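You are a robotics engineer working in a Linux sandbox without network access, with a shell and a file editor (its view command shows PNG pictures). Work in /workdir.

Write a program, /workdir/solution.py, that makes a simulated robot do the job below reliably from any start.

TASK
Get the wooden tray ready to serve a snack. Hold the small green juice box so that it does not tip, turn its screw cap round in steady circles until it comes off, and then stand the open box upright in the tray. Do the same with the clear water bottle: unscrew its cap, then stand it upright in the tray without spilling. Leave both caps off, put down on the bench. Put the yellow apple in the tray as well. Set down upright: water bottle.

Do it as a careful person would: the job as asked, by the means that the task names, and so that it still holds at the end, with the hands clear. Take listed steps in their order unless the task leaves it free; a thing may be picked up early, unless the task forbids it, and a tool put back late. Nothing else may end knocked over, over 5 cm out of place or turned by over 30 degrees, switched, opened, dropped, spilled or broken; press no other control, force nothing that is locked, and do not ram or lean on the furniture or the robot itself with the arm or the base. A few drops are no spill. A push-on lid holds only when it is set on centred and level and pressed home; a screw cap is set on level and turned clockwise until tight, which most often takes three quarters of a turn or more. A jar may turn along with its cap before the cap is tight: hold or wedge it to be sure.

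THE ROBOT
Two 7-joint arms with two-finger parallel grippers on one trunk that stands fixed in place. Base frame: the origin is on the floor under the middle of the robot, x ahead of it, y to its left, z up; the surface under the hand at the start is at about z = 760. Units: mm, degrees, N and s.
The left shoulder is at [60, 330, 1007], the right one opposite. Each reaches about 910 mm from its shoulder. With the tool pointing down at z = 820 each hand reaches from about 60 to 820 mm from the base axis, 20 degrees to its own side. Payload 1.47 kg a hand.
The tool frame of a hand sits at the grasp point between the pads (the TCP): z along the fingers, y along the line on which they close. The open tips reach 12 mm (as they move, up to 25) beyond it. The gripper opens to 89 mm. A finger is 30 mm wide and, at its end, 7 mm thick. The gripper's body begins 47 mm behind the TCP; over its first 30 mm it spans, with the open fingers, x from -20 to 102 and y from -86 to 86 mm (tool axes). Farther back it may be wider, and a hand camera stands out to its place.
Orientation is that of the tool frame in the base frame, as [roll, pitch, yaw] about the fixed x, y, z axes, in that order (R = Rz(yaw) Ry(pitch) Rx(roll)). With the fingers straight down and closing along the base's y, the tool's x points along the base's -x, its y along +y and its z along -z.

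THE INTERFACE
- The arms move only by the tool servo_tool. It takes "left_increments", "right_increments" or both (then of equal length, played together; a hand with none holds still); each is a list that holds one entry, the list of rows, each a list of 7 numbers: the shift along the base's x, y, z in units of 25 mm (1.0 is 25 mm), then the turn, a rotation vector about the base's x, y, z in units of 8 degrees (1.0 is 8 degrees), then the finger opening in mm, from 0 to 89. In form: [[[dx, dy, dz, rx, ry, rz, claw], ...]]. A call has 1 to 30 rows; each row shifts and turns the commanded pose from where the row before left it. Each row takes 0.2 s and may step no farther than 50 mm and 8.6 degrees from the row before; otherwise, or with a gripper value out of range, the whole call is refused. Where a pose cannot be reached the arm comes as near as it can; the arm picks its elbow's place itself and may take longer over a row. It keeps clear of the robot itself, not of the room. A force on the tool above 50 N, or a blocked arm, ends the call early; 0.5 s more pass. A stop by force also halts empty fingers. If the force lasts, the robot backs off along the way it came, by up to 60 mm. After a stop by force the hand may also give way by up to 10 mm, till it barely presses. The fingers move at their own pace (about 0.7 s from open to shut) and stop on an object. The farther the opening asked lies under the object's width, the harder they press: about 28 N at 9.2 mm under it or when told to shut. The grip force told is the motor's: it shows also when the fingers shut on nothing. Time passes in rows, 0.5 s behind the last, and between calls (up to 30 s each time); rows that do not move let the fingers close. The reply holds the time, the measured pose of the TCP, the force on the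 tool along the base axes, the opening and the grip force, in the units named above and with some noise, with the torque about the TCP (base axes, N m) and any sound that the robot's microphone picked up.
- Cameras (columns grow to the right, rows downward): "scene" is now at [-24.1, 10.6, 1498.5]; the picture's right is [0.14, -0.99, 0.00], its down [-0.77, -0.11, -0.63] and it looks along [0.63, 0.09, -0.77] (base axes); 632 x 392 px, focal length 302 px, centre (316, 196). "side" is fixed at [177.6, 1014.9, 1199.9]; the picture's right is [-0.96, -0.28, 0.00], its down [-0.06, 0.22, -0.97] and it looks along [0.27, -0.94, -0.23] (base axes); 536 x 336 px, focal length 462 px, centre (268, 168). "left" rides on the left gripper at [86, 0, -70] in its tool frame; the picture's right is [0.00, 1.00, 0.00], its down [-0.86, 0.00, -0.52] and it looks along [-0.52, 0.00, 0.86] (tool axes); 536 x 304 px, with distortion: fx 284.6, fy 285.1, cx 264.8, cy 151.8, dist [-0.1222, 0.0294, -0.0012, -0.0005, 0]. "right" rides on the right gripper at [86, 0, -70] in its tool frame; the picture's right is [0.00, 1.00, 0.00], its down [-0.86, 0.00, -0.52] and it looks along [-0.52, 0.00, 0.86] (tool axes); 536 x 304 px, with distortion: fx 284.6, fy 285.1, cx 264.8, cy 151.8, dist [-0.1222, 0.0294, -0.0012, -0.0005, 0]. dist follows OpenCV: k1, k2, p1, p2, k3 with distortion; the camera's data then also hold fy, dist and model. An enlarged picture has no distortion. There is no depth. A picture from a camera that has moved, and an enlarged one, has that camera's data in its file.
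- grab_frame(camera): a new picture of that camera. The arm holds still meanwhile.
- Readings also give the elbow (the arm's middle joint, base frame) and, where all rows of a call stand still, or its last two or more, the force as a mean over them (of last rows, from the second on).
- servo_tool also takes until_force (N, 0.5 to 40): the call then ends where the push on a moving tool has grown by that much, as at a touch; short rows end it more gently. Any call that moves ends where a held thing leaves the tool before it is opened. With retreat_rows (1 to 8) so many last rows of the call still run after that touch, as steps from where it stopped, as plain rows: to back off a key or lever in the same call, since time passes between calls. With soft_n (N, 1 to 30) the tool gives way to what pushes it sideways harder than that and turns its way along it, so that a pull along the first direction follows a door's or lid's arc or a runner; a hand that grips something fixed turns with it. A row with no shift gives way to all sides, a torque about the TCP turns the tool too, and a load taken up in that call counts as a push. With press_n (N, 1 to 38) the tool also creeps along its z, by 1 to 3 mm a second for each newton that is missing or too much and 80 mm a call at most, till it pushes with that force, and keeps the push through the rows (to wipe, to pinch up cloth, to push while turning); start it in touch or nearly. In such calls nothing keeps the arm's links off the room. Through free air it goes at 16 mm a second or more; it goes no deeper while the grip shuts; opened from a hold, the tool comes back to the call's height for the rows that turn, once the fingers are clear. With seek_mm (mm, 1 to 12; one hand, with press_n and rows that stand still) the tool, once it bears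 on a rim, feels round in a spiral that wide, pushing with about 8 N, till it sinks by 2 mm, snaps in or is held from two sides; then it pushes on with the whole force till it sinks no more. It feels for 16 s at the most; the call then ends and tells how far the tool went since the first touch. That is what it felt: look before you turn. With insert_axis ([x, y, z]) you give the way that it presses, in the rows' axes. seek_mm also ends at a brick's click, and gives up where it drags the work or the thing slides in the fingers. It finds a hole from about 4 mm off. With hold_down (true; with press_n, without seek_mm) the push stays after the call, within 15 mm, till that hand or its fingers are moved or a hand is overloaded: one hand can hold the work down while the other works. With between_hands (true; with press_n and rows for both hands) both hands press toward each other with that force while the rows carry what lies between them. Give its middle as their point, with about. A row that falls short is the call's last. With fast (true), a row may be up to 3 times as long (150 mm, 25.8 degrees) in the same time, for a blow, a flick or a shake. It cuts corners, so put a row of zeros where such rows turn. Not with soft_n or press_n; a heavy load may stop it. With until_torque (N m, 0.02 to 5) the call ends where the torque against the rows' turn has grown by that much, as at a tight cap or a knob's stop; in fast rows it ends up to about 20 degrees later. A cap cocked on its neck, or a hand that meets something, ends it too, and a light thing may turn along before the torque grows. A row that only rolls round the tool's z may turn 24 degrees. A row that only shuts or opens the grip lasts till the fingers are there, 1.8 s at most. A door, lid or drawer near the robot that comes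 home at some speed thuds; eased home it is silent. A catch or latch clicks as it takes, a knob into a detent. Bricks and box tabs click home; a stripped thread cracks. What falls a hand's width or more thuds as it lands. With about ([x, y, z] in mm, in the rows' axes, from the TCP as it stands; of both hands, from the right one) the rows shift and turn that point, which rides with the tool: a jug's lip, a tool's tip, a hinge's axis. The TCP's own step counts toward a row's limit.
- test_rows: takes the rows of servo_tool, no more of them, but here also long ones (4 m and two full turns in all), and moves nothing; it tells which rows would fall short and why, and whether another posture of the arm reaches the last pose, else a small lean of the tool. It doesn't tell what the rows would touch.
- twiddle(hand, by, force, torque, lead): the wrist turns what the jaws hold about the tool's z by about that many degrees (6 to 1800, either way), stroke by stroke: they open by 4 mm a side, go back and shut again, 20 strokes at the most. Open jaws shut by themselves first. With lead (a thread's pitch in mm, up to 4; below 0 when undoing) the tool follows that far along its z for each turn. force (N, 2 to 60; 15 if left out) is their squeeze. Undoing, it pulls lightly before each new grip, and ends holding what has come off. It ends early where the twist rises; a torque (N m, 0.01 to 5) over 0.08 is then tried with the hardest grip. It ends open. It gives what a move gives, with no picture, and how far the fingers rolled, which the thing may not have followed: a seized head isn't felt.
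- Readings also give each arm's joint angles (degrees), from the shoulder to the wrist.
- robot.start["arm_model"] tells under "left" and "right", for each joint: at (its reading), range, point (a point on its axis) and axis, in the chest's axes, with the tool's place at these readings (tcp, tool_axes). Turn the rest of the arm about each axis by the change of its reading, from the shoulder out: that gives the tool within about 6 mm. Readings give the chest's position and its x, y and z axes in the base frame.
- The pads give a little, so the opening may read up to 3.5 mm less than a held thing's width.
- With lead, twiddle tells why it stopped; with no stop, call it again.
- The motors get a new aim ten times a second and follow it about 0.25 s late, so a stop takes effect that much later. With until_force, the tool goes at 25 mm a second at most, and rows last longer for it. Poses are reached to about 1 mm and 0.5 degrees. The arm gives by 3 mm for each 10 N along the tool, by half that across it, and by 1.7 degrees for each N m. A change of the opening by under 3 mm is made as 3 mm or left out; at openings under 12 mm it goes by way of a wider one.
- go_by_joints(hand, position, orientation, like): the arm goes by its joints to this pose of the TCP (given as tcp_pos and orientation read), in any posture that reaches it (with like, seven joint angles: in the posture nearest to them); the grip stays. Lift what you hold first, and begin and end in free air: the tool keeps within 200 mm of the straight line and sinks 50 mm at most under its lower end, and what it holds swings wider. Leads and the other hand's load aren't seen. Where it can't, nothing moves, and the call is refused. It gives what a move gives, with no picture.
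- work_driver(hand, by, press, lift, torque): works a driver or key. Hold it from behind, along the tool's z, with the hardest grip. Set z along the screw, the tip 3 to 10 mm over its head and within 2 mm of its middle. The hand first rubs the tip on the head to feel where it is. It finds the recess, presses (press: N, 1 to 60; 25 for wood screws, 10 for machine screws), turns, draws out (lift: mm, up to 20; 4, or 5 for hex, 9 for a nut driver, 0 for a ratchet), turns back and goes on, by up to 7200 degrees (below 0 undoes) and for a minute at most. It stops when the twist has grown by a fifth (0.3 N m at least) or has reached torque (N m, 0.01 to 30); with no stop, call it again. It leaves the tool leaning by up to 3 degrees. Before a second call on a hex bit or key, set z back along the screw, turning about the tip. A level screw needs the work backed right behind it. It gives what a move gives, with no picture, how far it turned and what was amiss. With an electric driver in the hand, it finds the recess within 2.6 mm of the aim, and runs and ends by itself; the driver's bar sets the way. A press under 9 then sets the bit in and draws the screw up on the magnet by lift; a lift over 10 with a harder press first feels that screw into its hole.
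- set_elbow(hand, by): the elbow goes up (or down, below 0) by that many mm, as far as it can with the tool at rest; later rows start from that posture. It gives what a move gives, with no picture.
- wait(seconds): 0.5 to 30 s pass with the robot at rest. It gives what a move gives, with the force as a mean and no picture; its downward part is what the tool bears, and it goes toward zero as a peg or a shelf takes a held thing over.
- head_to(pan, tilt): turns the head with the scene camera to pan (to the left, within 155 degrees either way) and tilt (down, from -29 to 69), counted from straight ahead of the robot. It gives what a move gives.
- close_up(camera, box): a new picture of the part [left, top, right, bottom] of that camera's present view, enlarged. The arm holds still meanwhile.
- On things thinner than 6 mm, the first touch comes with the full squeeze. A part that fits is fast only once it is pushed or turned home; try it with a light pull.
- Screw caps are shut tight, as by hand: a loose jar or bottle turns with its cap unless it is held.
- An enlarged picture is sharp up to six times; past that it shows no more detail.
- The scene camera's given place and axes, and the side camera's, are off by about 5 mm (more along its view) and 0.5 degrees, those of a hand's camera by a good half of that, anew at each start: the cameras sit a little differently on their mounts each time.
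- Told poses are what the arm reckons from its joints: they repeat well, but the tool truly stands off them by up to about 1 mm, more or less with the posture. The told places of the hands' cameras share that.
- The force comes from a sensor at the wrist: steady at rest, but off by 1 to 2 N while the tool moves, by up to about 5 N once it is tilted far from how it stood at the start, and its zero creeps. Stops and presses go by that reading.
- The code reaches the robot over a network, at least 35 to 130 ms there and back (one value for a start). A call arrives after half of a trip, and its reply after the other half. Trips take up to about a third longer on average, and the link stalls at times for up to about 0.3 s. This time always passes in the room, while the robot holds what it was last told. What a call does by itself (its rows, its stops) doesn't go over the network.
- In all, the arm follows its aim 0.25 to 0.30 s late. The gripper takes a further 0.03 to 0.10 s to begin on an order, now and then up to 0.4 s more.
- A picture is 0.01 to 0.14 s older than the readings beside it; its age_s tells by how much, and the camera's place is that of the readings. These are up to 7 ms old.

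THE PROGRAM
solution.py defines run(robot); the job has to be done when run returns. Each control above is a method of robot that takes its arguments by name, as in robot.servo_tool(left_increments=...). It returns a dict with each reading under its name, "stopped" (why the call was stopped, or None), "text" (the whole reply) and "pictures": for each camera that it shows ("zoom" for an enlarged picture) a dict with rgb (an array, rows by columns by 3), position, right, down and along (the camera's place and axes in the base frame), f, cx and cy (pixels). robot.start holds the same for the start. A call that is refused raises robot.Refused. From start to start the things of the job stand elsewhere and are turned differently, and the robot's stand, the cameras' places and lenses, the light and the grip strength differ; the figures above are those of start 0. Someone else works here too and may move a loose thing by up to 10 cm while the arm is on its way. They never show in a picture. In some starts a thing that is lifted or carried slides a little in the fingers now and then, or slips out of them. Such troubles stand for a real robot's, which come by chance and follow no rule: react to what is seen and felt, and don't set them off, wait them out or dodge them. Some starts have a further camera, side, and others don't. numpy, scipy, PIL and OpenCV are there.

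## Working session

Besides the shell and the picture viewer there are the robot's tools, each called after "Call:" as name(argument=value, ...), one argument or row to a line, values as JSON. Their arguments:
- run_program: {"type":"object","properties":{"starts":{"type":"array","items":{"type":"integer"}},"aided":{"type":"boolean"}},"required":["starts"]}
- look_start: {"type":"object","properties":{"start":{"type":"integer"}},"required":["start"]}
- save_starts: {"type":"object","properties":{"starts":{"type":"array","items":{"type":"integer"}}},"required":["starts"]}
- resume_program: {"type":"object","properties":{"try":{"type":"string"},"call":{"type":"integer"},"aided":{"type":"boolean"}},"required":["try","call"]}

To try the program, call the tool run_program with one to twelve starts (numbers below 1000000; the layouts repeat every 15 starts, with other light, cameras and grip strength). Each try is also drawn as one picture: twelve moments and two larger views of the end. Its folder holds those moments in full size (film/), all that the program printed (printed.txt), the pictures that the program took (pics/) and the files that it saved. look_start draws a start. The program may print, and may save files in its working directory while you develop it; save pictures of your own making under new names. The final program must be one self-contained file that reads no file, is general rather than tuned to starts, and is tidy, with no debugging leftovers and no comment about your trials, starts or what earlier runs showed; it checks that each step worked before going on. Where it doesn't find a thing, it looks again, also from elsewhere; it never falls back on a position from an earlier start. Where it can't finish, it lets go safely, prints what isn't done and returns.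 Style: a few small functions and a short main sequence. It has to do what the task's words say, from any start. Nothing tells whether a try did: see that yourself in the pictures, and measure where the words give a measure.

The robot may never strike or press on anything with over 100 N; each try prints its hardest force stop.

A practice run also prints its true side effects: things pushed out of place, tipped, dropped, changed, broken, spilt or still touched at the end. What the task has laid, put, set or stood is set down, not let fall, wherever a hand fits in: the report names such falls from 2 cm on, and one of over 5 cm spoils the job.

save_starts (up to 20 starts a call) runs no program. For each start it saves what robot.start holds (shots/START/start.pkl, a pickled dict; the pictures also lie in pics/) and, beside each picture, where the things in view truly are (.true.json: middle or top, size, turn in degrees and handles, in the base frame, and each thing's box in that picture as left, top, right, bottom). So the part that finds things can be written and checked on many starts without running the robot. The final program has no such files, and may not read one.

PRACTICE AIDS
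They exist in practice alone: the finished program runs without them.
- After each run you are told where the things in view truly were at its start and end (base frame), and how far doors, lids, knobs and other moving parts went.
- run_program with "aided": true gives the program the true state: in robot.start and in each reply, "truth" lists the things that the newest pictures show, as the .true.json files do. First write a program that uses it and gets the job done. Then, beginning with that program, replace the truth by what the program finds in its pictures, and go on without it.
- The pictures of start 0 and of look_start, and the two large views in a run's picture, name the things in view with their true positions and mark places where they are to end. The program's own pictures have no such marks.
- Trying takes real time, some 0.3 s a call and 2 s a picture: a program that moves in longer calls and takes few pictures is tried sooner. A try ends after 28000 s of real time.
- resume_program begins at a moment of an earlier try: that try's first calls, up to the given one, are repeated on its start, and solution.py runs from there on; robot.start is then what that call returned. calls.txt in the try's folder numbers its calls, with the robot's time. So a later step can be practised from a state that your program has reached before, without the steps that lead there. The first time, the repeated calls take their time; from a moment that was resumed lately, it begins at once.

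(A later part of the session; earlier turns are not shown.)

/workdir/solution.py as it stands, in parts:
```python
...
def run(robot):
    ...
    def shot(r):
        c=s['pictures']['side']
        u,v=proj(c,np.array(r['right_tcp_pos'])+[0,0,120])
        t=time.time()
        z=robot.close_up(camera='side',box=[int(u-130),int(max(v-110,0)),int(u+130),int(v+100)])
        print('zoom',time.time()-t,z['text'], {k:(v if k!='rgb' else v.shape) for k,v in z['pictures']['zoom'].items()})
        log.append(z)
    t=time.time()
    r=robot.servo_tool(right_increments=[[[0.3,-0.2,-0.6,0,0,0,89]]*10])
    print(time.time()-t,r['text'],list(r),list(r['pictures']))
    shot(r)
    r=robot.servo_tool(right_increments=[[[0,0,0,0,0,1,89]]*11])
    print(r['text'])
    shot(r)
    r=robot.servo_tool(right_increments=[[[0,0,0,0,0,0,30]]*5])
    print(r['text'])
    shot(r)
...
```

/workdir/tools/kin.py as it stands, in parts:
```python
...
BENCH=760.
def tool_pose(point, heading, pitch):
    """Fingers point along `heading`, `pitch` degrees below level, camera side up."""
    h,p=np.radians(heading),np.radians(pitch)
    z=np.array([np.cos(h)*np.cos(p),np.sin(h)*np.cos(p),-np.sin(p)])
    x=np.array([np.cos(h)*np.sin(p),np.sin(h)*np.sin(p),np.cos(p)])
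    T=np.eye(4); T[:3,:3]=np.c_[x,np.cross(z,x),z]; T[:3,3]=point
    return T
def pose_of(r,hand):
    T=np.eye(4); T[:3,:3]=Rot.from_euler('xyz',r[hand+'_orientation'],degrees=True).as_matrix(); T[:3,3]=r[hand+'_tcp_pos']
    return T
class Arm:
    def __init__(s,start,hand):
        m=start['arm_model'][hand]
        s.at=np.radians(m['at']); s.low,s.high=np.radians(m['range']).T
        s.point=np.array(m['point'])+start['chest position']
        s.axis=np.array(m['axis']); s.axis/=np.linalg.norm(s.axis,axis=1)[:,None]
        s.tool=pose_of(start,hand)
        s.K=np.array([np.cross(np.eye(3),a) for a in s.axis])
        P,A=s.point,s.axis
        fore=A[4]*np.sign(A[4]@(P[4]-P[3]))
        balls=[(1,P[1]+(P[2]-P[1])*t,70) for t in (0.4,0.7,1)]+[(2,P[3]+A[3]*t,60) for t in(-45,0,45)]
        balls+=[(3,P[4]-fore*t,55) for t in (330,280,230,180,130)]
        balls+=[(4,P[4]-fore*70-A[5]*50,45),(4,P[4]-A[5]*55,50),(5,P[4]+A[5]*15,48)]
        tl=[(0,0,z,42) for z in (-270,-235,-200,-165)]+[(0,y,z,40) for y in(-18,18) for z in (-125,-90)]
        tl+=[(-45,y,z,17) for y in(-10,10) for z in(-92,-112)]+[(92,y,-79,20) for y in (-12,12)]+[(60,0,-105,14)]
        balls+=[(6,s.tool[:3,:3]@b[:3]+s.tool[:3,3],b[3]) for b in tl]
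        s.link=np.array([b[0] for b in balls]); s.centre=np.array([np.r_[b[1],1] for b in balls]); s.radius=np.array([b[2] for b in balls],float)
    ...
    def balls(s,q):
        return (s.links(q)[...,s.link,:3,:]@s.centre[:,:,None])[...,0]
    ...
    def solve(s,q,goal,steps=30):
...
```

```bash
cd /workdir; cat >> tools/kin.py <<'E'

def between(A,B,n):
    """n poses from A (excluded) to B; batch in front."""
    t=np.arange(1,n+1)/n
    rv=Rot.from_matrix(B[...,:3,:3]@np.swapaxes(A[...,:3,:3],-1,-2)).as_rotvec()
    out=[]
    for f in t:
        T=np.array(np.broadcast_to(A,np.broadcast_shapes(A.shape,B.shape)))
        T[...,:3,:3]=Rot.from_rotvec(rv*f).as_matrix()@A[...,:3,:3]
        T[...,:3,3]=A[...,:3,3]*(1-f)+B[...,:3,3]*f
        out.append(T)
    return out
E
cat > tools/t2.py <<'E'
import pickle,sys,time; sys.path.insert(0,'tools')
from kin import *
np.set_printoptions(precision=0,suppress=True,linewidth=200)
st=pickle.load(open('shots/10/start.pkl','rb'))
a=Arm(st,'right')
H=tool_pose([400,-250,1150],15,90)
for seed in ([15,-20,0,110,0,90,0],[-20,-20,40,110,0,90,0]):
  qh,e=a.solve(np.radians([seed]),H); print('HOME',np.degrees(qh),e)
  for p in ([320,0],[400,-200],[400,0],[400,200],[500,0],[420,350]):
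    print(p)
    for hd in range(0,151,30):
        G=tool_pose([*p,820],hd,8)
        P=G.copy(); P[:3,3]-=100*G[:3,2]; U=P.copy(); U[2,3]=1100
        q=qh; Q=[]; E=0
        for A_,B_ in ((H,U),(U,P),(P,G)):
            for T in between(A_,B_,15):
                q,e=a.solve(q,T,3); Q.append(q[0]); E=max(E,e[0])
        Q=np.array(Q)
        B=a.balls(Q); cl=(B[...,2]-a.radius-BENCH)[:,:15].min()
        lim=np.degrees(np.minimum(Q-a.low,a.high-Q).min())
        print('   ',hd,np.degrees(Q[-1]),'clear',int(cl),'lim',int(lim),'err',int(E),B[-1,4],'step',int(np.degrees(np.abs(np.diff(Q,axis=0)).max())))
E
time python3 tools/t2.py
```

```text
HOME [[ 15. -22.  -1. 109.  -0.  94.  -1.]] [0.]
[320, 0]
    0 [ -9. -95. 119. 150.  24.  17.  97.] clear 40 lim 21 err 0 [-219. -240.  957.] step 6
    30 [-18. -99. 132. 164.  32. -37.  98.] clear 41 lim 0 err 102 [-198. -204.  928.] step 9
    60 [175.  -5. 175. 181. 156.  91. 171.] clear 8 lim 0 err 439 [ 139. -341. 1294.] step 68
    90 [ 114.  -93. -109.  156.   46.   -4. -154.] clear 55 lim 12 err 0 [ 224. -576.  975.] step 9
    120 [  57.   41.  -41.  130.   89.  108. -165.] clear 55 lim 7 err 0 [ 209. -164. 1203.] step 10
    150 [  39.   47.  -19.  103.   61.  110. -161.] clear 55 lim 14 err 0 [ 264. -188. 1170.] step 9
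[400, -200]
    0 [ 69.  62. -13. 161.  57. -94.  42.] clear -19 lim 0 err 525 [ 173.  -70. 1098.] step 68
    30 [-141.  118. -175.  181. -175.  -16. -167.] clear 15 lim 0 err 510 [-162. -506.  916.] step 66
    60 [  68.  -87. -123.  167.   -1.    3. -122.] clear 37 lim 6 err 0 [  -8. -619.  991.] step 6
    90 [  90.  -67. -116.  145.   19.   44. -131.] clear 52 lim 36 err 0 [ 107. -609. 1098.] step 7
    120 [  26.   50.  -42.  112.   65.  121. -173.] clear 55 lim 1 err 0 [ 300. -250. 1164.] step 12
    150 [  18.   55.  -25.   89.   42.  124. -172.] clear 55 lim 3 err 0 [ 321. -267. 1137.] step 11
[400, 0]
    0 [-28. -96. 116. 148.  10.   1. 105.] clear 50 lim 20 err 0 [-174. -153.  956.] step 6
    30 [-55. -90. 129. 153.  35. -62.  76.] clear 13 lim 0 err 16 [-75. -67. 976.] step 11
    60 [ 121. -115. -121.  158.  -13.  -46. -116.] clear 0 lim 0 err 22 [ 230. -524.  859.] step 11
    90 [ 127.  -69. -111.  140.   71.   22. -165.] clear 55 lim 10 err 0 [ 270. -522. 1094.] step 9
    120 [  42.   45.  -31.  114.   85.  107. -158.] clear 55 lim 16 err 0 [ 257. -191. 1182.] step 9
    150 [  31.   58.  -17.   82.   61.  117. -153.] clear 55 lim 21 err 0 [ 304. -203. 1122.] step 13
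[400, 200]
    0 [-48. -90. 108. 106. -12.  26. 113.] clear 55 lim 25 err 0 [-101.  -80.  991.] step 8
    30 [ -47. -100.  111.  124.   26.  -25.   81.] clear 19 lim 15 err 0 [-99. -89. 935.] step 9
    60 [ 87.  68. -37. 118.   5. -79.  34.] clear -24 lim 2 err 0 [ 108.  -45. 1079.] step 20
    90 [  72.   43.  -30.  120.  137.   79. -151.] clear 55 lim 20 err 0 [ 158. -118. 1192.] step 15
    120 [  45.   51.  -12.   95.   97.   87. -144.] clear 55 lim 30 err 0 [ 252. -153. 1150.] step 10
    150 [  37.  104.   57.   -3.   19.  112. -107.] clear 14 lim 0 err 36 [ 254. -127.  909.] step 23
[500, 0]
    0 [ -49. -101.  110.  138.    2.  -11.  109.] clear 55 lim 14 err 0 [-88. -82. 934.] step 7
    30 [ 33.  56.  10. 132.   9. -92.  -7.] clear -36 lim 0 err 103 [ 285. -175. 1126.] step 13
    60 [ 125. -113. -108.  143.    0.  -33. -118.] clear 18 lim 3 err 0 [ 251. -518.  878.] step 13
    90 [  50.   46.  -40.  122.  115.  100. -152.] clear 55 lim 20 err 0 [ 240. -170. 1182.] step 13
    120 [  27.   55.  -21.   90.   83.  106. -148.] clear 55 lim 27 err 0 [ 307. -225. 1135.] step 10
    150 [  -3.   93.   63.   38.    3.  113. -114.] clear 25 lim 19 err 74 [ 353. -297.  969.] step 33
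[420, 350]
    0 [-81. -89. 123.  48. -30.  56. 112.] clear 55 lim 27 err 1 [ 56. -33. 986.] step 20
    30 [ -63. -104.   97.   89.    1.   -4.  102.] clear 47 lim 12 err 0 [-21. -54. 932.] step 12
    60 [ 52.  73.  18.  83.   0. -56. -18.] clear -43 lim 23 err 0 [ 227.  -87. 1046.] step 11
    90 [  60.   55.   -8.   86.  135.   55. -148.] clear 55 lim 22 err 0 [ 203. -100. 1132.] step 16
    120 [  45.   73.    2.   54.   91.   71. -127.] clear 45 lim 44 err 0 [ 267. -119. 1044.] step 13
    150 [  32.   98.   76.   24.   -0.   87. -104.] clear 25 lim 3 err 125 [ 277. -133.  953.] step 22
HOME [[-21. -26.  25. 109.  10.  95. -13.]] [0.]
[320, 0]
    0 [   4. -116.  124.  146.   64.   34.   69.] clear -13 lim 0 err 6 [-193. -302.  852.] step 7
    30 [  23. -116.  150.  151.  133.   18.   22.] clear -50 lim 0 err 76 [-175. -400.  838.] step 10
    60 [ 120. -116. -134.  166.  -22.  -56. -122.] clear -33 lim 0 err 245 [ 215. -526.  846.] step 64
    90 [  33.   22.  -12.  153.  111.   84. -173.] clear 55 lim 1 err 0 [ 196. -253. 1260.] step 9
    120 [  17.   32.    1.  131.   76.   86. -163.] clear 55 lim 12 err 0 [ 250. -271. 1229.] step 8
    150 [  11.   46.   13.  105.   47.   95. -152.] clear 55 lim 23 err 0 [ 298. -271. 1176.] step 8
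[400, -200]
    0 [ 68.  62. -12. 160.  57. -95.  41.] clear -20 lim 0 err 539 [ 178.  -73. 1099.] step 67
    30 [175. -13. 175. 177. 152.  91. 175.] clear 11 lim 0 err 366 [ 176. -345. 1281.] step 68
    60 [  81.  -64. -111.  160.   77.   24. -175.] clear 55 lim 0 err 13 [  68. -605. 1121.] step 8
    90 [   9.   31.  -27.  138.   77.   98. -170.] clear 55 lim 4 err 0 [ 253. -323. 1233.] step 8
    120 [  -4.   40.   -8.  115.   52.  102. -163.] clear 55 lim 11 err 0 [ 286. -352. 1199.] step 8
    150 [  -8.   51.    9.   92.   28.  112. -157.] clear 55 lim 17 err 0 [ 320. -358. 1149.] step 11
[400, 0]
    0 [ -19. -113.  122.  141.   70.   15.   60.] clear -4 lim 3 err 0 [-170. -202.  868.] step 6
    30 [ 87.  61. -26. 147.  35. -88.  33.] clear -24 lim 0 err 107 [  99.  -53. 1108.] step 28
    60 [  35.   20.   -4.  155.  150.   79. -175.] clear 55 lim 0 err 26 [ 185. -247. 1264.] step 15
    90 [  23.   28.   -6.  139.  105.   81. -166.] clear 55 lim 8 err 0 [ 230. -265. 1242.] step 9
    120 [  10.   40.    5.  115.   70.   87. -155.] clear 55 lim 20 err 0 [ 284. -287. 1199.] step 8
    150 [   7.   57.   16.   85.   42.  102. -144.] clear 55 lim 31 err 0 [ 329. -282. 1124.] step 13
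[400, 200]
    0 [ -42. -116.   97.  104.   41.   33.   78.] clear 14 lim 0 err 0 [ -99. -116.  875.] step 6
    30 [-60. -82. 129. 116.  55. -39.  35.] clear -24 lim 34 err 0 [ -53.  -55. 1016.] step 9
    60 [ -96.  -37.  153.  127.  175.   62. -164.] clear 56 lim 0 err 52 [ 105. -120. 1213.] step 24
    90 [  27.   40.   17.  117.  123.   59. -166.] clear 55 lim 9 err 0 [ 253. -213. 1201.] step 11
    120 [  20.   53.   21.   95.   78.   68. -144.] clear 55 lim 31 err 0 [ 301. -223. 1145.] step 8
    150 [  11.   95.   71.   49.    2.   89. -107.] clear 14 lim 19 err 39 [ 336. -226.  967.] step 23
[500, 0]
    0 [ -51. -100.  119.  133.   54.  -11.   61.] clear -2 lim 12 err 0 [-82. -80. 931.] step 6
    30 [ 62.  58. -20. 134.  17. -87.  19.] clear -29 lim 0 err 51 [ 206.  -97. 1120.] step 26
    60 [  25.   28.   -2.  138.  141.   71. -171.] clear 55 lim 3 err 0 [ 226. -255. 1242.] step 14
    90 [  12.   37.    1.  120.   98.   77. -157.] clear 55 lim 17 err 0 [ 273. -284. 1210.] step 9
    120 [   3.   53.   11.   91.   64.   89. -143.] clear 55 lim 31 err 0 [ 324. -306. 1143.] step 8
    150 [  -3.   94.   66.   38.   -0.  113. -113.] clear 23 lim 14 err 74 [ 353. -299.  966.] step 32
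[420, 350]
    0 [ -76. -107.   85.   49.   21.   54.   93.] clear 35 lim 8 err 0 [ 43. -44. 925.] step 16
    30 [ -63. -113.   95.   83.   54.    1.   59.] clear -5 lim 2 err 0 [-14. -67. 888.] step 8
    60 [ 61.  71.   4.  83.   3. -56.  -5.] clear -35 lim 23 err 25 [ 199.  -71. 1052.] step 43
    90 [  34.   60.   28.   82.  120.   38. -161.] clear 55 lim 10 err 0 [ 274. -154. 1115.] step 13
    120 [  31.   77.   33.   55.   63.   58. -124.] clear 41 lim 41 err 0 [ 297. -152. 1032.] step 13
    150 [  31.   98.   75.   26.   -0.   89. -104.] clear 26 lim 5 err 135 [ 282. -138.  955.] step 22
real	0m1.847s
user	0m1.965s
sys	0m0.028s
```

```bash
cd /workdir; cat > tools/core.py <<'E'
import numpy as np
from scipy.spatial.transform import Rotation

BENCH = 760.0
RIM = BENCH + 66
UP = np.array([0.0, 0.0, 1.0])
RANDOM = np.random.default_rng(1)


class Failed(Exception):
    pass


def direction(heading):
    return np.array([np.cos(np.radians(heading)), np.sin(np.radians(heading)), 0.0])


def tool_pose(point, heading, pitch):
    """The fingers point along heading, pitch degrees below level, with the camera side up."""
    c, s = np.cos(np.radians(pitch)), np.sin(np.radians(pitch))
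    x, z = direction(heading) * s + UP * c, direction(heading) * c - UP * s
    pose = np.eye(4)
    pose[:3] = np.c_[x, np.cross(z, x), z, point]
    return pose


def moved(pose, back=0.0, up=0.0, by=0.0):
    out = pose.copy()
    out[:3, 3] += UP * up - pose[:3, 2] * back + by
    return out


def steps(start, end, count):
    """Poses on the straight way from start to end, along a new first axis."""
    start, end = np.broadcast_arrays(start, end)
    turn = Rotation.from_matrix(end[..., :3, :3] @ np.swapaxes(start[..., :3, :3], -1, -2)).as_rotvec()
    out = np.array([start + (end - start) * (i + 1) / count for i in range(count)])
    for i in range(count):
        out[i, ..., :3, :3] = Rotation.from_rotvec(turn * (i + 1) / count).as_matrix() @ start[..., :3, :3]
    return out


def difference(start, end):
    """Shift in mm and rotation vector in degrees."""
    turn = Rotation.from_matrix(end[..., :3, :3] @ np.swapaxes(start[..., :3, :3], -1, -2))
    return end[..., :3, 3] - start[..., :3, 3], turn.as_rotvec(degrees=True)


def gripper_balls(opening):
    """x, y, z and radius of balls that cover the gripper, in the tool frame."""
    half = opening / 2
    body = [(0, 0, -165, 42), (60, 0, -105, 12)]
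    for side in (-1, 1):
        body += [(0, 20 * side, -125, 40), (0, 22 * side, -85, 36), (-45, 10 * side, -92, 16),
                 (-45, 10 * side, -112, 16), (92, 12 * side, -79, 19), (0, (half + 3) * side, 5, 16),
                 (0, (half + 8) * side, -25, 16), (0, (half * 0.7 + 42) * side, -62, 15)]
    return np.array(body, float)


class Arm:
    def __init__(self, start, name):
        model = start["arm_model"][name]
        self.name = name
        self.side = 1 if name == "left" else -1
        self.read(start)
        self.at = np.radians(model["at"])
        self.low, self.high = np.radians(model["range"]).T
        self.tool = self.pose
        point = self.point = np.array(model["point"]) + start["chest position"]
        axis = self.axis = np.array(model["axis"]) / np.linalg.norm(model["axis"], axis=1)[:, None]
        self.skew = np.array([np.cross(np.eye(3), a) for a in axis])
        fore = axis[4] * np.sign(axis[4] @ (point[4] - point[3]))
        balls = [(1, point[1] + (point[2] - point[1]) * t, 70) for t in (0.45, 0.75, 1)]
        balls += [(2, point[3] + axis[3] * t, 60) for t in (-45, 45)]
        balls += [(3, point[4] - fore * t, 55) for t in (330, 280, 230, 180, 130)]
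        balls += [(4, point[4] - fore * 70 - axis[5] * 50, 45), (4, point[4] - axis[5] * 55, 50),
                  (5, point[4] + axis[5] * 15, 48)]
        balls += [(5, self.tool[:3, 3] - self.tool[:3, 2] * t, 42) for t in (200, 235, 270)]
        self.ball_link = np.array([b[0] for b in balls])
        self.ball_at = np.array([[*b[1], 1] for b in balls])
        self.ball_size = np.array([b[2] for b in balls], float)

    def read(self, reply):
        self.pose = np.eye(4)
        self.pose[:3, :3] = Rotation.from_euler("xyz", reply[self.name + "_orientation"], degrees=True).as_matrix()
        self.pose[:3, 3] = reply[self.name + "_tcp_pos"]
        self.joints = np.radians(reply[self.name + "_joint angles"])
        self.opening = reply[self.name + "_opening"]
        self.force = np.array(reply.get(self.name + "_mean force", reply[self.name + "_force"]))
        self.torque = np.array(reply[self.name + "_torque"])

    def links(self, joints):
        angle = (joints - self.at)[..., None, None]
        turn = np.eye(3) + np.sin(angle) * self.skew + (1 - np.cos(angle)) * (self.skew @ self.skew)
        out = np.zeros(joints.shape + (4, 4))
        out[..., :3, :3], out[..., 3, 3] = turn, 1
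        out[..., :3, 3] = self.point - (turn @ self.point[..., None])[..., 0]
        for j in range(1, 7):
            out[..., j, :, :] = out[..., j - 1, :, :] @ out[..., j, :, :]
        return out

    def forward(self, joints):
        return self.links(joints)[..., 6, :, :] @ self.tool

    def balls(self, joints, opening):
        links, hand = self.links(joints), gripper_balls(opening)
        arm = (links[..., self.ball_link, :3, :] @ self.ball_at[..., None])[..., 0]
        tool = links[..., 6, :, :] @ self.tool
        centres = hand[:, :3] @ np.swapaxes(tool[..., :3, :3], -1, -2) + tool[..., None, :3, 3]
        return np.concatenate([arm, centres], -2), np.r_[self.ball_size, hand[:, 3]]

    def solve(self, joints, goals, rounds):
        """Smallest joint changes that take each posture to its goal; also what is left, in mm."""
        for _ in range(rounds):
            links = self.links(joints)
            tool = links[:, 6] @ self.tool
            axes = (links[..., :3, :3] @ self.axis[..., None])[..., 0]
            points = (links[..., :3, :3] @ self.point[..., None])[..., 0] + links[..., :3, 3]
            rates = np.concatenate([np.cross(axes, tool[:, None, :3, 3] - points) / 300, axes], -1)
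            shift, turn = difference(tool, goals)
            error = np.c_[shift / 300, np.radians(turn)]
            change = (rates @ np.linalg.solve(np.swapaxes(rates, 1, 2) @ rates + 1e-3 * np.eye(6), error[..., None]))[..., 0]
            change *= np.minimum(1, 0.4 / (np.abs(change).max(1, keepdims=True) + 1e-9))
            joints = np.clip(joints + change, self.low, self.high)
        return joints, np.linalg.norm(error, axis=1) * 300
E
cat > tools/t3.py <<'E'
import sys; sys.path.insert(0,'tools')
from core import *
# gripper-to-gripper clearance for hold heights / pitches / cap-hand yaw
for name,capz,zs in (('box',896,(812,820,826)),('bottle',989,(860,875,890))):
  for z in zs:
    for pitch in (0,5,10,15):
      for short in (0,8):
        H=moved(tool_pose([0,0,z],0,pitch),back=short); b=gripper_balls(40 if name=='box' else 64)
        Hc=b[:,:3]@H[:3,:3].T+H[:3,3]
        out=[]
        for yaw in (0,30,45,60,90,135,180):
            T=tool_pose([0,0,capz],yaw,90); t=gripper_balls(40); Tc=t[:,:3]@T[:3,:3].T+T[:3,3]
            out.append(int((np.linalg.norm(Hc[:,None]-Tc,axis=-1)-b[:,3,None]-t[:,3]).min()))
        print(name,z,pitch,short,'bench',int((Hc[:,2]-b[:,3]).min()-760),out)
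E
python3 tools/t3.py
```

```text
box 812 0 0 bench -9 [45, 33, 27, 22, 20, 27, 34]
box 812 0 8 bench -9 [47, 40, 34, 30, 27, 34, 33]
box 812 5 0 bench 0 [38, 23, 17, 12, 10, 17, 29]
box 812 5 8 bench 0 [45, 31, 25, 20, 17, 25, 27]
box 812 10 0 bench 7 [29, 14, 7, 2, 1, 7, 27]
box 812 10 8 bench 9 [36, 22, 15, 10, 8, 15, 23]
box 812 15 0 bench 16 [19, 5, -1, -6, -7, -1, 19]
box 812 15 8 bench 18 [27, 12, 6, 1, 0, 6, 22]
box 820 0 0 bench -1 [39, 31, 25, 20, 18, 25, 26]
box 820 0 8 bench -1 [39, 39, 33, 28, 22, 33, 25]
box 820 5 0 bench 7 [37, 23, 16, 11, 9, 16, 22]
box 820 5 8 bench 7 [38, 30, 24, 17, 12, 24, 19]
box 820 10 0 bench 15 [28, 14, 7, 2, 1, 7, 20]
box 820 10 8 bench 17 [32, 22, 15, 7, 3, 15, 16]
box 820 15 0 bench 24 [19, 6, 0, -5, -6, 0, 19]
box 820 15 8 bench 26 [23, 13, 7, 0, -4, 7, 15]
box 826 0 0 bench 5 [33, 31, 24, 18, 13, 24, 20]
box 826 0 8 bench 5 [33, 33, 32, 23, 18, 32, 19]
box 826 5 0 bench 13 [33, 23, 16, 9, 4, 16, 16]
box 826 5 8 bench 13 [32, 30, 23, 13, 7, 23, 13]
box 826 10 0 bench 21 [25, 15, 8, 0, -3, 8, 15]
box 826 10 8 bench 23 [26, 21, 14, 3, -2, 14, 10]
box 826 15 0 bench 30 [15, 7, 1, -5, -8, 1, 15]
box 826 15 8 bench 32 [17, 11, 6, -5, -9, 6, 11]
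bottle 860 0 0 bench 39 [50, 40, 35, 32, 30, 35, 50]
bottle 860 0 8 bench 39 [58, 47, 42, 39, 37, 42, 58]
bottle 860 5 0 bench 47 [40, 29, 25, 21, 20, 25, 40]
bottle 860 5 8 bench 47 [48, 37, 32, 28, 27, 32, 48]
bottle 860 10 0 bench 55 [30, 19, 14, 11, 10, 14, 30]
bottle 860 10 8 bench 57 [37, 26, 21, 18, 16, 21, 37]
bottle 860 15 0 bench 64 [20, 9, 4, 0, 0, 4, 20]
bottle 860 15 8 bench 66 [27, 15, 10, 7, 6, 10, 27]
bottle 875 0 0 bench 54 [46, 35, 30, 26, 24, 30, 46]
bottle 875 0 8 bench 54 [54, 42, 37, 34, 32, 37, 54]
bottle 875 5 0 bench 62 [37, 25, 20, 16, 15, 20, 37]
bottle 875 5 8 bench 62 [45, 33, 28, 24, 22, 28, 45]
bottle 875 10 0 bench 70 [27, 16, 10, 7, 5, 10, 27]
bottle 875 10 8 bench 72 [35, 23, 18, 14, 13, 18, 35]
bottle 875 15 0 bench 79 [18, 6, 1, -2, -3, 1, 18]
bottle 875 15 8 bench 81 [26, 14, 9, 5, 4, 9, 26]
bottle 890 0 0 bench 69 [44, 32, 27, 24, 22, 27, 44]
bottle 890 0 8 bench 69 [52, 40, 35, 32, 30, 35, 48]
bottle 890 5 0 bench 77 [36, 24, 19, 15, 14, 19, 36]
bottle 890 5 8 bench 77 [44, 32, 27, 23, 22, 27, 41]
bottle 890 10 0 bench 85 [28, 16, 11, 7, 5, 11, 28]
bottle 890 10 8 bench 87 [36, 24, 18, 14, 12, 18, 36]
bottle 890 15 0 bench 94 [20, 7, 1, -3, -4, 1, 20]
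bottle 890 15 8 bench 96 [28, 14, 8, 3, 1, 8, 28]
```

```bash
cd /workdir; cat > tools/plan.py <<'E'

class Thing:
    def __init__(self, name, radius, height, x=0.0, y=0.0, yaw=0.0, foot=BENCH):
        self.name, self.radius, self.height = name, radius, height
        self.at, self.yaw = np.array([x, y, foot]), yaw


def tray_frame(points, tray):
    along = direction(tray.yaw)
    offset = points - tray.at
    return offset @ along, offset @ np.cross(UP, along)


def post_gap(points, foot, radius, height):
    """Distance from an upright cylinder."""
    out = np.linalg.norm(points[..., :2] - foot[:2], axis=-1) - radius
    over = points[..., 2] - foot[2] - height
    return np.hypot(np.maximum(out, 0), np.maximum(over, 0)) + np.minimum(np.maximum(out, over), 0)


def room_gap(points, things):
    """Distance from the things on the bench and from the bounds of the work space."""
    x, y, z = np.moveaxis(points, -1, 0)
    gaps = [np.maximum(550 - np.abs(y), np.maximum(z - 960, 190 - x)), np.maximum(640 - x, y + 170)]
    for thing in things:
        if thing.name == "tray":
            a, b = tray_frame(points, thing)
            out = np.abs(np.maximum(np.abs(a) - 192, np.abs(b) - 132)) - 8
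            gaps.append(np.hypot(np.maximum(out, 0), np.maximum(z - RIM, 0)))
        else:
            gaps.append(post_gap(points, thing.at, thing.radius, thing.height))
    return np.min(gaps, 0)


class Robot:
    def __init__(self, robot):
        self.api = robot
        self.arms = [Arm(robot.start, name) for name in ("left", "right")]
        self.things = {}

    def other(self, arm):
        return self.arms[arm is self.arms[0]]

    def call(self, control, **arguments):
        reply = getattr(self.api, control)(**arguments)
        self.last = reply
        for arm in self.arms:
            arm.read(reply)
        return reply

    def ease(self, arm, joints, opening, ignore=(), close=False):
        """How much room each posture has, in mm; under zero it will not do."""
        centres, radii = arm.balls(joints, opening)
        things = [t for t in self.things.values() if t.name not in ignore]
        hand = np.arange(len(radii)) >= len(arm.ball_size)
        gaps = np.minimum(room_gap(centres, things), centres[..., 2] - BENCH + 40 * hand) - radii
        far = np.r_[arm.ball_link > 2, hand[len(arm.ball_size):]]
        for foot, radius, height in ((arm.point[0] - 270 * UP, 65, 330), (np.array([-50.0, 0, 700]), 50, 900)):
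            gaps = np.minimum(gaps, post_gap(centres, foot, radius, height) - radii + 500 * (~far) * (radius == 65))
        other = self.other(arm)
        theirs, sizes = other.balls(other.joints, other.opening)
        apart = np.linalg.norm(centres[..., None, :] - theirs, axis=-1) - radii[:, None] - sizes
        apart += 30 * close * np.outer(hand, hand)
        upper = np.linalg.norm(centres[..., 10:, None, :] - centres[..., None, :3, :], axis=-1) - radii[10:, None] - 60
        limits = np.degrees(np.minimum(joints - arm.low, arm.high - joints)).min(-1)
        return np.min([gaps.min(-1) - 8, apart.min((-1, -2)) - 20, upper.min((-1, -2)), 2 * (limits - 6)], 0)

    def follow(self, arm, joints, routes, **how):
        """Play routes from these postures: which of them work, their last postures and their least room."""
        alive, room = np.arange(len(joints)), self.ease(arm, joints, **how)
        for leg in range(1, routes.shape[1]):
            shift, turn = difference(routes[alive, leg - 1], routes[alive, leg])
            count = int(max(np.abs(shift).max() / 25, np.abs(turn).max() / 6)) + 1
            for goals in steps(routes[:, leg - 1], routes[:, leg], count):
                after, miss = arm.solve(joints, goals[alive], 3)
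                haste = np.degrees(np.abs(after - joints).max(1))
                room = np.min([room, self.ease(arm, after, **how), 5 * (15 - haste), 100 * (1 - miss)], 0)
                keep = room > 0
                alive, joints, room = alive[keep], after[keep], room[keep]
                if not len(alive):
                    return alive, joints, room
        return alive, joints, room

    def options(self, arm, routes, costs, seeds=24, **how):
        """Ways to play the routes from any posture, the best first: (score, route index, first and last posture)."""
        routes = np.array(routes)
        index = np.repeat(np.arange(len(routes)), seeds)
        start = RANDOM.uniform(arm.low, arm.high, (len(index), 7)) * [0.6, 0.6, 0.6, 1, 1, 1, 1]
        start[::seeds] = arm.joints
        start, miss = arm.solve(start, routes[index, 0], 30)
        good = (miss < 0.5) & (np.abs(start[:, [0, 2]]).max(1) < 2.0)
        index, start = index[good], start[good]
        if not len(index):
            return []
        alive, end, room = self.follow(arm, start, routes[index], **how)
        index, start = index[alive], start[alive]
        score = np.minimum(room, 40) - np.array(costs)[index] - 2 * np.abs(start - arm.joints).sum(1)
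        return [(score[i], index[i], start[i], end[i]) for i in np.argsort(-score)]

    def way(self, arm, goal):
        """Postures that lead to the goal through free air, or None."""
        spread = np.linspace(0, 0.9, 300)[:, None]
        via = np.clip((arm.joints + goal) / 2 + spread * RANDOM.normal(size=(300, 7)), arm.low, arm.high)
        part = np.linspace(0, 1, 13)[1:, None, None]
        paths = np.concatenate([arm.joints + (via - arm.joints) * part, via + (goal - via) * part])
        room = self.ease(arm, paths, arm.opening)
        lowest = (lambda c, r: (c[..., 2] - r)[..., 10:].min(-1))(*arm.balls(paths, arm.opening))
        ends = min(room[-1, 0], self.ease(arm, arm.joints, arm.opening), 40)
        score = np.minimum(room.min(0), ends) + np.minimum(lowest.min(0) - 1000, 0) / 5 - 20 * spread[:, 0]
        best = score.argmax()
        print('way', arm.name, best, room.min(0)[best].round(), lowest.min(0)[best].round(), np.degrees(goal).round())
        return None if room.min(0)[best] < min(ends - 5, 0) else [via[best], goal]

    def swing(self, arm, postures):
        for goal in postures:
            count = int(np.degrees(np.abs(goal - arm.joints).max()) / 60) + 1
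            for joints in np.linspace(arm.joints, goal, count + 1)[1:]:
                pose = arm.forward(joints)
                r = self.call("go_by_joints", hand=arm.name, position=pose[:3, 3].tolist(), like=np.degrees(joints).tolist(),
                          orientation=Rotation.from_matrix(pose[:3, :3]).as_euler("xyz", degrees=True).tolist())
                print('  swing', r['t'], r['stopped'], np.degrees(arm.joints - joints).round(1))

    def move(self, arm, poses, opening, speed=100, **options):
        """Straight through the poses at this speed in mm/s; tells why it stopped early, if it did."""
        rows, at = [], arm.pose
        for pose in poses:
            shift, turn = difference(at, pose)
            count = int(max(np.linalg.norm(shift) / (0.2 * speed), np.linalg.norm(turn) / 6)) + 1
            rows += [[*(shift / 25 / count), *(turn / 8 / count), opening]] * count
            at = pose
        for first in range(0, len(rows), 30):
            reply = self.call("servo_tool", **{arm.name + "_increments": [np.array(rows[first:first + 30]).tolist()]}, **options)
            extra = [k + ': ' + str(v) for k, v in reply.items() if not k.startswith(('left_', 'right_', 'chest', 'pictures', 'truth', 'text', 'stopped')) and 'joints allow' not in k]
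            print('  move', arm.name, extra, reply['stopped'], arm.pose[:3, 3], 'F', arm.force, 'M', arm.torque, 'w', arm.opening, reply[arm.name + '_gripper_force'], np.degrees(arm.joints).round())
            if reply["stopped"]:
                return reply["stopped"]
        return None
E
cat > tools/exp1.py <<'E'

def truth(bot):
    r=bot.api.grab_frame(camera='scene')
    t=r['truth']; t=t['things'] if isinstance(t,dict) else t
    for x in t:
        if x['name'] in('juice box','lid','water bottle','apple'): print('     T',x['name'],x['centre'],x['yaw'],x['tilt'])
        if x['name']=='tray': bot.things['tray']=Thing('tray',0,0,*x['top'][:2],x['yaw'])
        for n,rad,h in (('juice box',31,121),('water bottle',32,216),('apple',38,66)):
            if x['name']==n: bot.things[n]=Thing(n,rad,h,*x['centre'][:2],x['yaw'])

def go(bot,arm,routes,**how):
    o=bot.options(arm,routes,[0]*len(routes),**how)
    print('options',len(o),[(round(x[0]),x[1]) for x in o[:5]],np.degrees(o[0][3]).round())
    bot.swing(arm,bot.way(arm,o[0][2]))
    return routes[o[0][1]]

def run(robot):
    np.set_printoptions(precision=2,suppress=True,linewidth=200)
    bot=Robot(robot); L,R=bot.arms
    truth(bot)
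    box=bot.things['juice box']
    go(bot,L,[[tool_pose([350,350,1200],0,70)]],opening=89)
    G=moved(tool_pose(box.at+58*UP,75,8),back=4); P=moved(G,back=70)
    route=go(bot,R,[[moved(P,up=240),P,G]],opening=65,ignore=['juice box'])
    bot.move(R,route[:2],65); robot.grab_frame(camera='right')
    bot.move(R,route[2:],65,40); robot.grab_frame(camera='right')
    truth(bot)
    for w in (44,40,37,34):
        bot.move(R,[G],w); robot.wait(seconds=0.5)
        truth(bot)
    robot.grab_frame(camera='right')
    routes=[]
    for h in (75,-105):
        C=tool_pose(box.at+136*UP,h-45,90)
        routes.append([moved(C,up=170),C,tool_pose(box.at+136*UP,h+45,90)])
    route=go(bot,L,routes,opening=45,ignore=['juice box'],close=True)
    robot.grab_frame(camera='left')
    bot.move(L,[moved(route[1],up=50)],45); robot.grab_frame(camera='left')
    bot.move(L,[route[1]],45,30); robot.grab_frame(camera='left'); robot.grab_frame(camera='right')
    bot.move(L,[route[1]],20); robot.grab_frame(camera='left'); robot.grab_frame(camera='right')
    r=bot.call('wait',seconds=0.5); print(r['text'])
    for i in range(3):
        r=bot.call('twiddle',hand='left',by=-360,lead=-3,force=25,torque=1.5); print(r['text'])
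        robot.grab_frame(camera='right'); truth(bot)
        if L.opening<28: break
    bot.move(L,[moved(L.pose,up=40)],20,30); robot.grab_frame(camera='right'); robot.grab_frame(camera='left')
    truth(bot)
E
cat tools/core.py tools/plan.py tools/exp1.py > solution.py
```

```text
(no output)
```

Call:
run_program(
  starts=[5],
  aided=true,
)

```text
start 5: the program crashed; ended at 7 s after 5 calls; force stops 0; side effects: none; picture: runs/003_start5/film.png
truly, at the start (base frame, mm): juice box middle [299.0, -16.0, 819.0], turned -105.0 degrees; tray top [739.0, 199.0, 772.0], turned -179.0 degrees; water bottle middle [369.0, 117.0, 866.0], turned -178.0 degrees; apple middle [408.0, -235.0, 793.0], turned -178.0 degrees; lid middle [369.0, 117.0, 970.0], turned -178.0 degrees; lid middle [299.0, -16.0, 876.0], turned -105.0 degrees
truly, at the end (base frame, mm): juice box middle [299.0, -16.0, 819.0], turned -105.0 degrees; tray top [739.0, 199.0, 772.0], turned -179.0 degrees; water bottle middle [369.0, 117.0, 866.0], turned -178.0 degrees; apple middle [408.0, -235.0, 793.0], turned -178.0 degrees; lid middle [369.0, 117.0, 970.0], turned -178.0 degrees; lid middle [299.0, -16.0, 876.0], turned -105.0 degrees
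     T juice box [299.0, -16.0, 819.0] -105.0 0
     T water bottle [369.0, 117.0, 866.0] -178.0 0
     T apple [408.0, -235.0, 793.0] -178.0 0
     T lid [369.0, 117.0, 970.0] -178.0 0
     T lid [299.0, -16.0, 876.0] -105.0 0
options 7 [(30, np.int64(0)), (30, np.int64(0)), (29, np.int64(0)), (29, np.int64(0)), (7, np.int64(0))] [ 10. -47.  -7. 122.  -7.  85.   3.]
way left 0 67.0 1106.0 [ 10. -47.  -7. 122.  -7.  85.   3.]
  swing 2.4 None [-0.5 -0.2  0.3  0.4  0.  -0.4  0.1]
  swing 4.0 None [-0.5 -0.   0.4  0.2  0.1 -0.3  0. ]
  swing 5.5 None [-0.3 -0.   0.3  0.2 -0.  -0.   0.3]
  swing 7.0 None [-0.3  0.1  0.1 -0.1  0.1  0.  -0.1]
Traceback (most recent call last):
  File "solution.py", line 286, in run
    route=go(bot,R,[[moved(P,up=240),P,G]],opening=65,ignore=['juice box'])
  File "solution.py", line 275, in go
    print('options',len(o),[(round(x[0]),x[1]) for x in o[:5]],np.degrees(o[0][3]).round())
                                                                          ~^^^
IndexError: list index out of range
```

```bash
cd /workdir; cat > tools/t4.py <<'E'
import sys,pickle,json,time; sys.path.insert(0,'.')
from solution import *
np.set_printoptions(precision=0,suppress=True,linewidth=200)
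class F: pass
for s in range(15):
    f=F(); f.start=pickle.load(open(f'shots/{s}/start.pkl','rb'))
    bot=Robot(f)
    for x in json.load(open(f'shots/{s}/pics/000_scene.true.json'))['things']:
        if x['name']=='tray': bot.things['tray']=Thing('tray',0,0,*x['top'][:2],x['yaw'])
        for n,rad,h in (('juice box',31,121),('water bottle',32,216),('apple',38,66)):
            if x['name']==n: bot.things[n]=Thing(n,rad,h,*x['centre'][:2],x['yaw'])
    for a in bot.arms: a.joints=np.radians([-10,-47,0,122,0,85,0])
    box=bot.things['juice box']
    print(s,box.at,box.yaw)
    t=time.time()
    for a in bot.arms:
        for k in range(4):
            h=(box.yaw+90*k+180)%360-180
            G=moved(tool_pose(box.at+58*UP,h,8),back=4); P=moved(G,back=60)
            o=bot.options(a,[[moved(P,up=240),P,G]],[0],seeds=100,opening=58+10*(k%2),ignore=['juice box'])
            if o: print('    ',a.name,h,len(o),int(o[0][0]),np.degrees(o[0][3]))
E
time python3 tools/t4.py
```

```text
0 [ 305. -120.  760.] -59.0
     left -149.0 17 0 [  -3.   64.   47.   98.   32.   73. -131.]
     right -59.0 3 0 [ 80.  36.  -5. 122. -44.  96. 163.]
     right -149.0 7 -4 [  -4.   76.   58.   81.  -19.  129. -137.]
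1 [386. -97. 760.] -70.0
     left 20.0 5 -4 [ 69.  46.  13. 105. -84.  95. 152.]
2 [371. 193. 760.] 82.0
3 [342.   2. 760.] -110.0
     left 70.0 6 8 [ 66.  59.  10.  78. -47. 120. 156.]
4 [351.  34. 760.] 76.0
5 [299. -16. 760.] -105.0
     left 75.0 2 -12 [ 59.  66.  27.  68. -50. 133. 165.]
     right 165.0 14 -5 [ -10.   60.   43.  100.   19.   93. -136.]
6 [308. 205. 760.] -130.0
     left -130.0 9 4 [ -28.   35.   18.  128.   34.   91. -161.]
     left 50.0 1 -16 [  -3.   87.   75.  138.  -83.  159. -164.]
     right 50.0 3 -5 [  42.   34.   29.  135. -160.   73.  160.]
7 [510. 246. 760.] 147.0
8 [ 480. -209.  760.] 90.0
9 [302. -17. 760.] 138.0
     left -132.0 6 -13 [  65.   50.  -48.  121.   87.  119. -165.]
     right -42.0 3 -6 [ 62.  44.  24. 111. -63. 110. 165.]
10 [378. -42. 760.] -18.0
     left -18.0 3 -6 [  32.   31.   37.  148. -133.   90.  162.]
     right -18.0 8 -4 [  10.   66.   67.  138. -117.  135.  157.]
11 [440. -86. 760.] -25.0
     left -25.0 5 -6 [  23.   35.   35.  139. -150.   81.  157.]
     right -25.0 9 -2 [  18.   43.   48.  135. -104.  109.  162.]
12 [307.  88. 760.] 91.0
     left 91.0 4 5 [ 74.  52. -12.  92. -22. 113. 158.]
     right 91.0 3 -5 [ -88.  -38.  129.  149.  138.   98. -156.]
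13 [ 396. -150.  760.] 18.0
     left -72.0 3 -3 [  83.   36.  -35.  136.  159.   76. -157.]
     right -72.0 5 13 [ 71.  43. -13. 111. -44.  95. 155.]
14 [ 306. -203.  760.] -29.0
     left -119.0 15 21 [  73.   47.  -34.  114.  114.   96. -149.]
     right -119.0 5 17 [ 83.  57. -44. 105.   1. 107. 144.]
real	0m2.939s
user	0m3.063s
sys	0m0.048s
```

```bash
cd /workdir; cat > tools/t5.py <<'E'
import sys,pickle,json,time; sys.path.insert(0,'.')
from solution import *
np.set_printoptions(precision=0,suppress=True,linewidth=200)
class F: pass
f=F(); f.start=pickle.load(open(f'shots/0/start.pkl','rb'))
bot=Robot(f)
for a in bot.arms: a.joints=np.radians([-30,-47,0,122,0,85,0])
a=bot.arms[1]
for z,pitch in ((818,8),(872,8)):
 for x in (330,400,470):
  print('x',x,'z',z, list(range(-30,151,15)))
  for y in (-200,-100,0,100,200,300,400):
    out=[]
    for h in range(-30,151,15):
        G=moved(tool_pose([x,y,z],h,pitch),back=4); P=moved(G,back=60)
        o=bot.options(a,[[moved(P,up=1050-z),P,G]],[0],seeds=100,opening=60)
        out.append('%4d'%max(s+2*np.abs(q-a.joints).sum() for s,_,q,_ in o) if o else '   .')
    print('%5d'%y,''.join(out))
E
time python3 tools/t5.py
```

```text
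x 330 z 818 [-30, -15, 0, 15, 30, 45, 60, 75, 90, 105, 120, 135, 150]
 -200    .   .   .   .   .   .   .   .   .   .   .  16   .
 -100    .   .   2   .   .   .   .   .  10  20  36  26   .
    0    2   .   .   4   .   .   .   .   .  32  36  26   .
  100    .   .   .   .   5   .   .   7  19  19  36  26  22
  200    .   .   .  10   .  17   .   2   6  36  36  36  36
  300    .   .   .   .  29  28   .   0  31  36  36  36   .
  400    .   .   .   .   .  34   7   .  31  36  36   .   .
x 400 z 818 [-30, -15, 0, 15, 30, 45, 60, 75, 90, 105, 120, 135, 150]
 -200   10   .   .   .   .   .   .   .   .   .   .   .   .
 -100    7   .   1   .   .   .   .   .  17  36  24   .   .
    0   25  32  10   3   .   .   9   8  11  36  24   .   .
  100    6   9  28  31  16   .   .  19  24  35  24   .   .
  200    .   .   .  36  23   8   .  20  21  36  33  28   .
  300    .   .   .   .  36   4   .   3  36  36  36  32   .
  400    .   .   .   .  13  28   .  10  36  36  24   .   .
x 470 z 818 [-30, -15, 0, 15, 30, 45, 60, 75, 90, 105, 120, 135, 150]
 -200    1   .   .   .   .   .  13   .   .   .   .   .   .
 -100   14   8   .   .   .   .   4  20  29  34   .   .   .
    0   36  36  16  10   .   .   6  22  35  34   .   .   .
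  100   36  36  36  35  15   .   .  33  36  34   .   .   .
  200   36  36  36  36  24   .   .  32  36  34  23  25   .
  300    .   .  31  36  36   .   .  26  36  36  35   .   .
  400    .   .   .  12  36  16   .  28  36  29   .   .   .
x 330 z 872 [-30, -15, 0, 15, 30, 45, 60, 75, 90, 105, 120, 135, 150]
 -200    .   0   3   .   .   .   .   .   .   .   .  18   .
 -100    .   .   5   .   .   .   .   .  10  40  40  26   .
    0    2   .   .   4   .   .   .   .  12  35  40  26   .
  100    .   .   .   .   5   .   .   2  22  36  40  26  22
  200    .   .   .  12   .  19   5   6  32  40  40  40  40
  300    .   .   .   .  29  39   7  24  20  40  40  40   .
  400    .   .   .   .   .  34  21  27  32  40  40  40   .
x 400 z 872 [-30, -15, 0, 15, 30, 45, 60, 75, 90, 105, 120, 135, 150]
 -200   12   8   .   .   .   .   4   .   .   .   .   .   .
 -100   24  13   5   .   .   .   .  13  24  40  24   .   .
    0   35  27  19  10   .   .   0   8  22  40  24   .   .
  100    6   9  40  23   6   .   .  19  35  40  24   .   .
  200    .   .   .  39  34  15  22  18  40  40  33  29   .
  300    .   .   .   .  40  29  14  14  40  40  40  40   .
  400    .   .   .   .  13  24  15  24  40  40  40   .   .
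x 470 z 872 [-30, -15, 0, 15, 30, 45, 60, 75, 90, 105, 120, 135, 150]
 -200   16  15   .   .   .   0  13   .   .   .   .   .   .
 -100   35  21   6   0   .   2  13  22  35  34   .   .   .
    0   40  34  40  13   .   5  18  25  40  34   .   .   .
  100   40  40  40  38  13  10  12  37  40  34   .   .   .
  200   40  40  40  40  36  10  16  34  40  34  23  28   .
  300    .  27  31  40  40  18  20  32  40  40  40   .   .
  400    .   .   .  12  40  19  18  21  40  40   .   .   .
real	0m15.997s
user	0m15.984s
sys	0m0.200s
```

```bash
cd /workdir; python3 - <<'E'
s=open('tools/exp1.py').read()
s=s.replace("L,R=bot.arms","R,L=bot.arms").replace("[350,350,1200]","[350,-400,1200]").replace(",75,8)",",-119,8)").replace("(75,-105)","(-119,61)")
s=s.replace("camera='right'","camera=R.name").replace("camera='left'","camera=L.name").replace("hand='left'","hand=L.name")
s=s.replace("bot.options(arm,routes,[0]*len(routes),**how)","bot.options(arm,routes,[0]*len(routes),seeds=150,**how)")
s=s.replace("for w in (44,40,37,34)","for w in (54,50,47,44)").replace("],opening=65","],opening=70").replace(",65)",",70)").replace(",65,40",",70,40")
open('tools/exp1.py','w').write(s)
E
cat tools/core.py tools/plan.py tools/exp1.py > solution.py
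```

```text
(no output)
```

Call:
run_program(
  starts=[14],
  aided=true,
)

```text
start 14: the program ran to its end; ended at 67 s after 44 calls; force stops 0; side effects: juice is still touched; juice/cap is still touched; picture: runs/004_start14/film.png
truly, at the start (base frame, mm): juice box middle [306.0, -203.0, 819.0], turned -29.0 degrees; tray top [811.0, 49.0, 772.0], turned 35.0 degrees; water bottle middle [428.0, 234.0, 866.0], turned 122.0 degrees; apple middle [338.0, -365.0, 793.0], turned 42.0 degrees; lid middle [428.0, 234.0, 970.0], turned 122.0 degrees; lid middle [306.0, -203.0, 876.0], turned -29.0 degrees
truly, at the end (base frame, mm): juice box middle [307.0, -203.0, 819.0], turned -28.0 degrees; tray top [811.0, 49.0, 772.0], turned 35.0 degrees; water bottle middle [428.0, 234.0, 866.0], turned 122.0 degrees; apple middle [338.0, -365.0, 793.0], turned 42.0 degrees; lid middle [307.0, -204.0, 924.0], turned -28.0 degrees
  2.3  0.2  1.7 -0.7 -2.1]
  move right ['t: 35.9'] None [ 306.6 -202.2  946.3] F [-0.1  0.   0.1] M [ 0.   -0.03  0.01] w 45.1 0.1 [ 59. -44. -28. 153. -20.  68.  30.]
  move right ['t: 38.5'] None [ 306.  -203.7  896. ] F [0.1 0.1 0.4] M [-0.02  0.01  0.01] w 45.1 0.0 [ 59. -40. -31. 159. -23.  58.  30.]
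  move right ['t: 40.2'] None [ 306.3 -203.   896.6] F [ 0.5 -0.9  0. ] M [-0.03  0.02  0.01] w 26.9 22.0 [ 59. -40. -31. 159. -23.  59.  30.]
t: 41.6
left_tcp_pos: [308.1, -199.3, 819.1]
left_orientation: [179.9, -82.4, -118.9]
left_force: [2.5, 0.6, 6.0]
left_mean force: [2.38, 0.5, 6.02]
left_torque: [0.33, 0.02, -0.42]
left_opening: 46.1
left_gripper_force: 7.0
left_joint angles: [70.9, 46.8, -32.2, 113.7, 113.1, 95.2, -149.7]
left_elbow: [166.1, 108.1, 1174.9]
right_tcp_pos: [306.2, -203.0, 896.6]
right_orientation: [-180.0, 0.3, 16.0]
right_force: [0.4, -1.0, 0.0]
right_mean force: [0.5, -0.92, 0.05]
right_torque: [-0.02, 0.02, 0.02]
right_opening: 26.9
right_gripper_force: 22.4
right_joint angles: [58.9, -39.5, -31.3, 158.7, -22.6, 58.8, 30.1]
right_elbow: [5.0, -474.1, 1262.0]
chest position: [-0.0, -0.0, 1006.9]
chest axes: [[1.0, 0.0, 0.0], [0.0, 1.0, 0.0], [0.0, 0.0, 1.0]]
t: 64.3
left_tcp_pos: [308.3, -199.7, 818.6]
left_orientation: [179.9, -82.4, -118.8]
left_force: [2.6, -0.7, 2.6]
left_torque: [0.33, -0.03, -0.37]
left_opening: 46.1
left_gripper_force: 7.1
left_joint angles: [70.9, 46.9, -32.1, 113.7, 113.1, 95.2, -149.7]
left_elbow: [166.1, 108.1, 1174.9]
right_tcp_pos: [306.5, -203.7, 906.0]
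right_orientation: [-179.9, 0.0, -163.7]
right_force: [-0.1, 0.2, -0.1]
right_torque: [-0.03, -0.01, 0.01]
right_opening: 26.9
right_gripper_force: 27.4
right_joint angles: [79.6, -52.8, -48.1, 156.2, -39.2, 70.2, -135.3]
right_elbow: [60.1, -546.1, 1211.9]
chest position: [-0.0, -0.0, 1006.9]
chest axes: [[1.0, 0.0, 0.0], [0.0, 1.0, 0.0], [0.0, 0.0, 1.0]]
fingers rolled: -360.0
strokes: 3
stopped: it has come off its thread and is still held
     T juice box [307.0, -203.0, 819.0] -28.0 0
     T water bottle [428.0, 234.0, 866.0] 122.0 0
     T apple [338.0, -365.0, 793.0] 42.0 0
     T lid [307.0, -204.0, 884.0] -28.0 0
  move right ['t: 66.7'] None [ 306.5 -203.8  946.1] F [-0.2  0.  -0.1] M [-0.01 -0.03  0.  ] w 26.9 27.4 [  80.  -54.  -43.  152.  -35.   77. -136.]
     T juice box [307.0, -203.0, 819.0] -28.0 0
     T water bottle [428.0, 234.0, 866.0] 122.0 0
     T apple [338.0, -365.0, 793.0] 42.0 0
     T lid [307.0, -204.0, 924.0] -28.0 0
```

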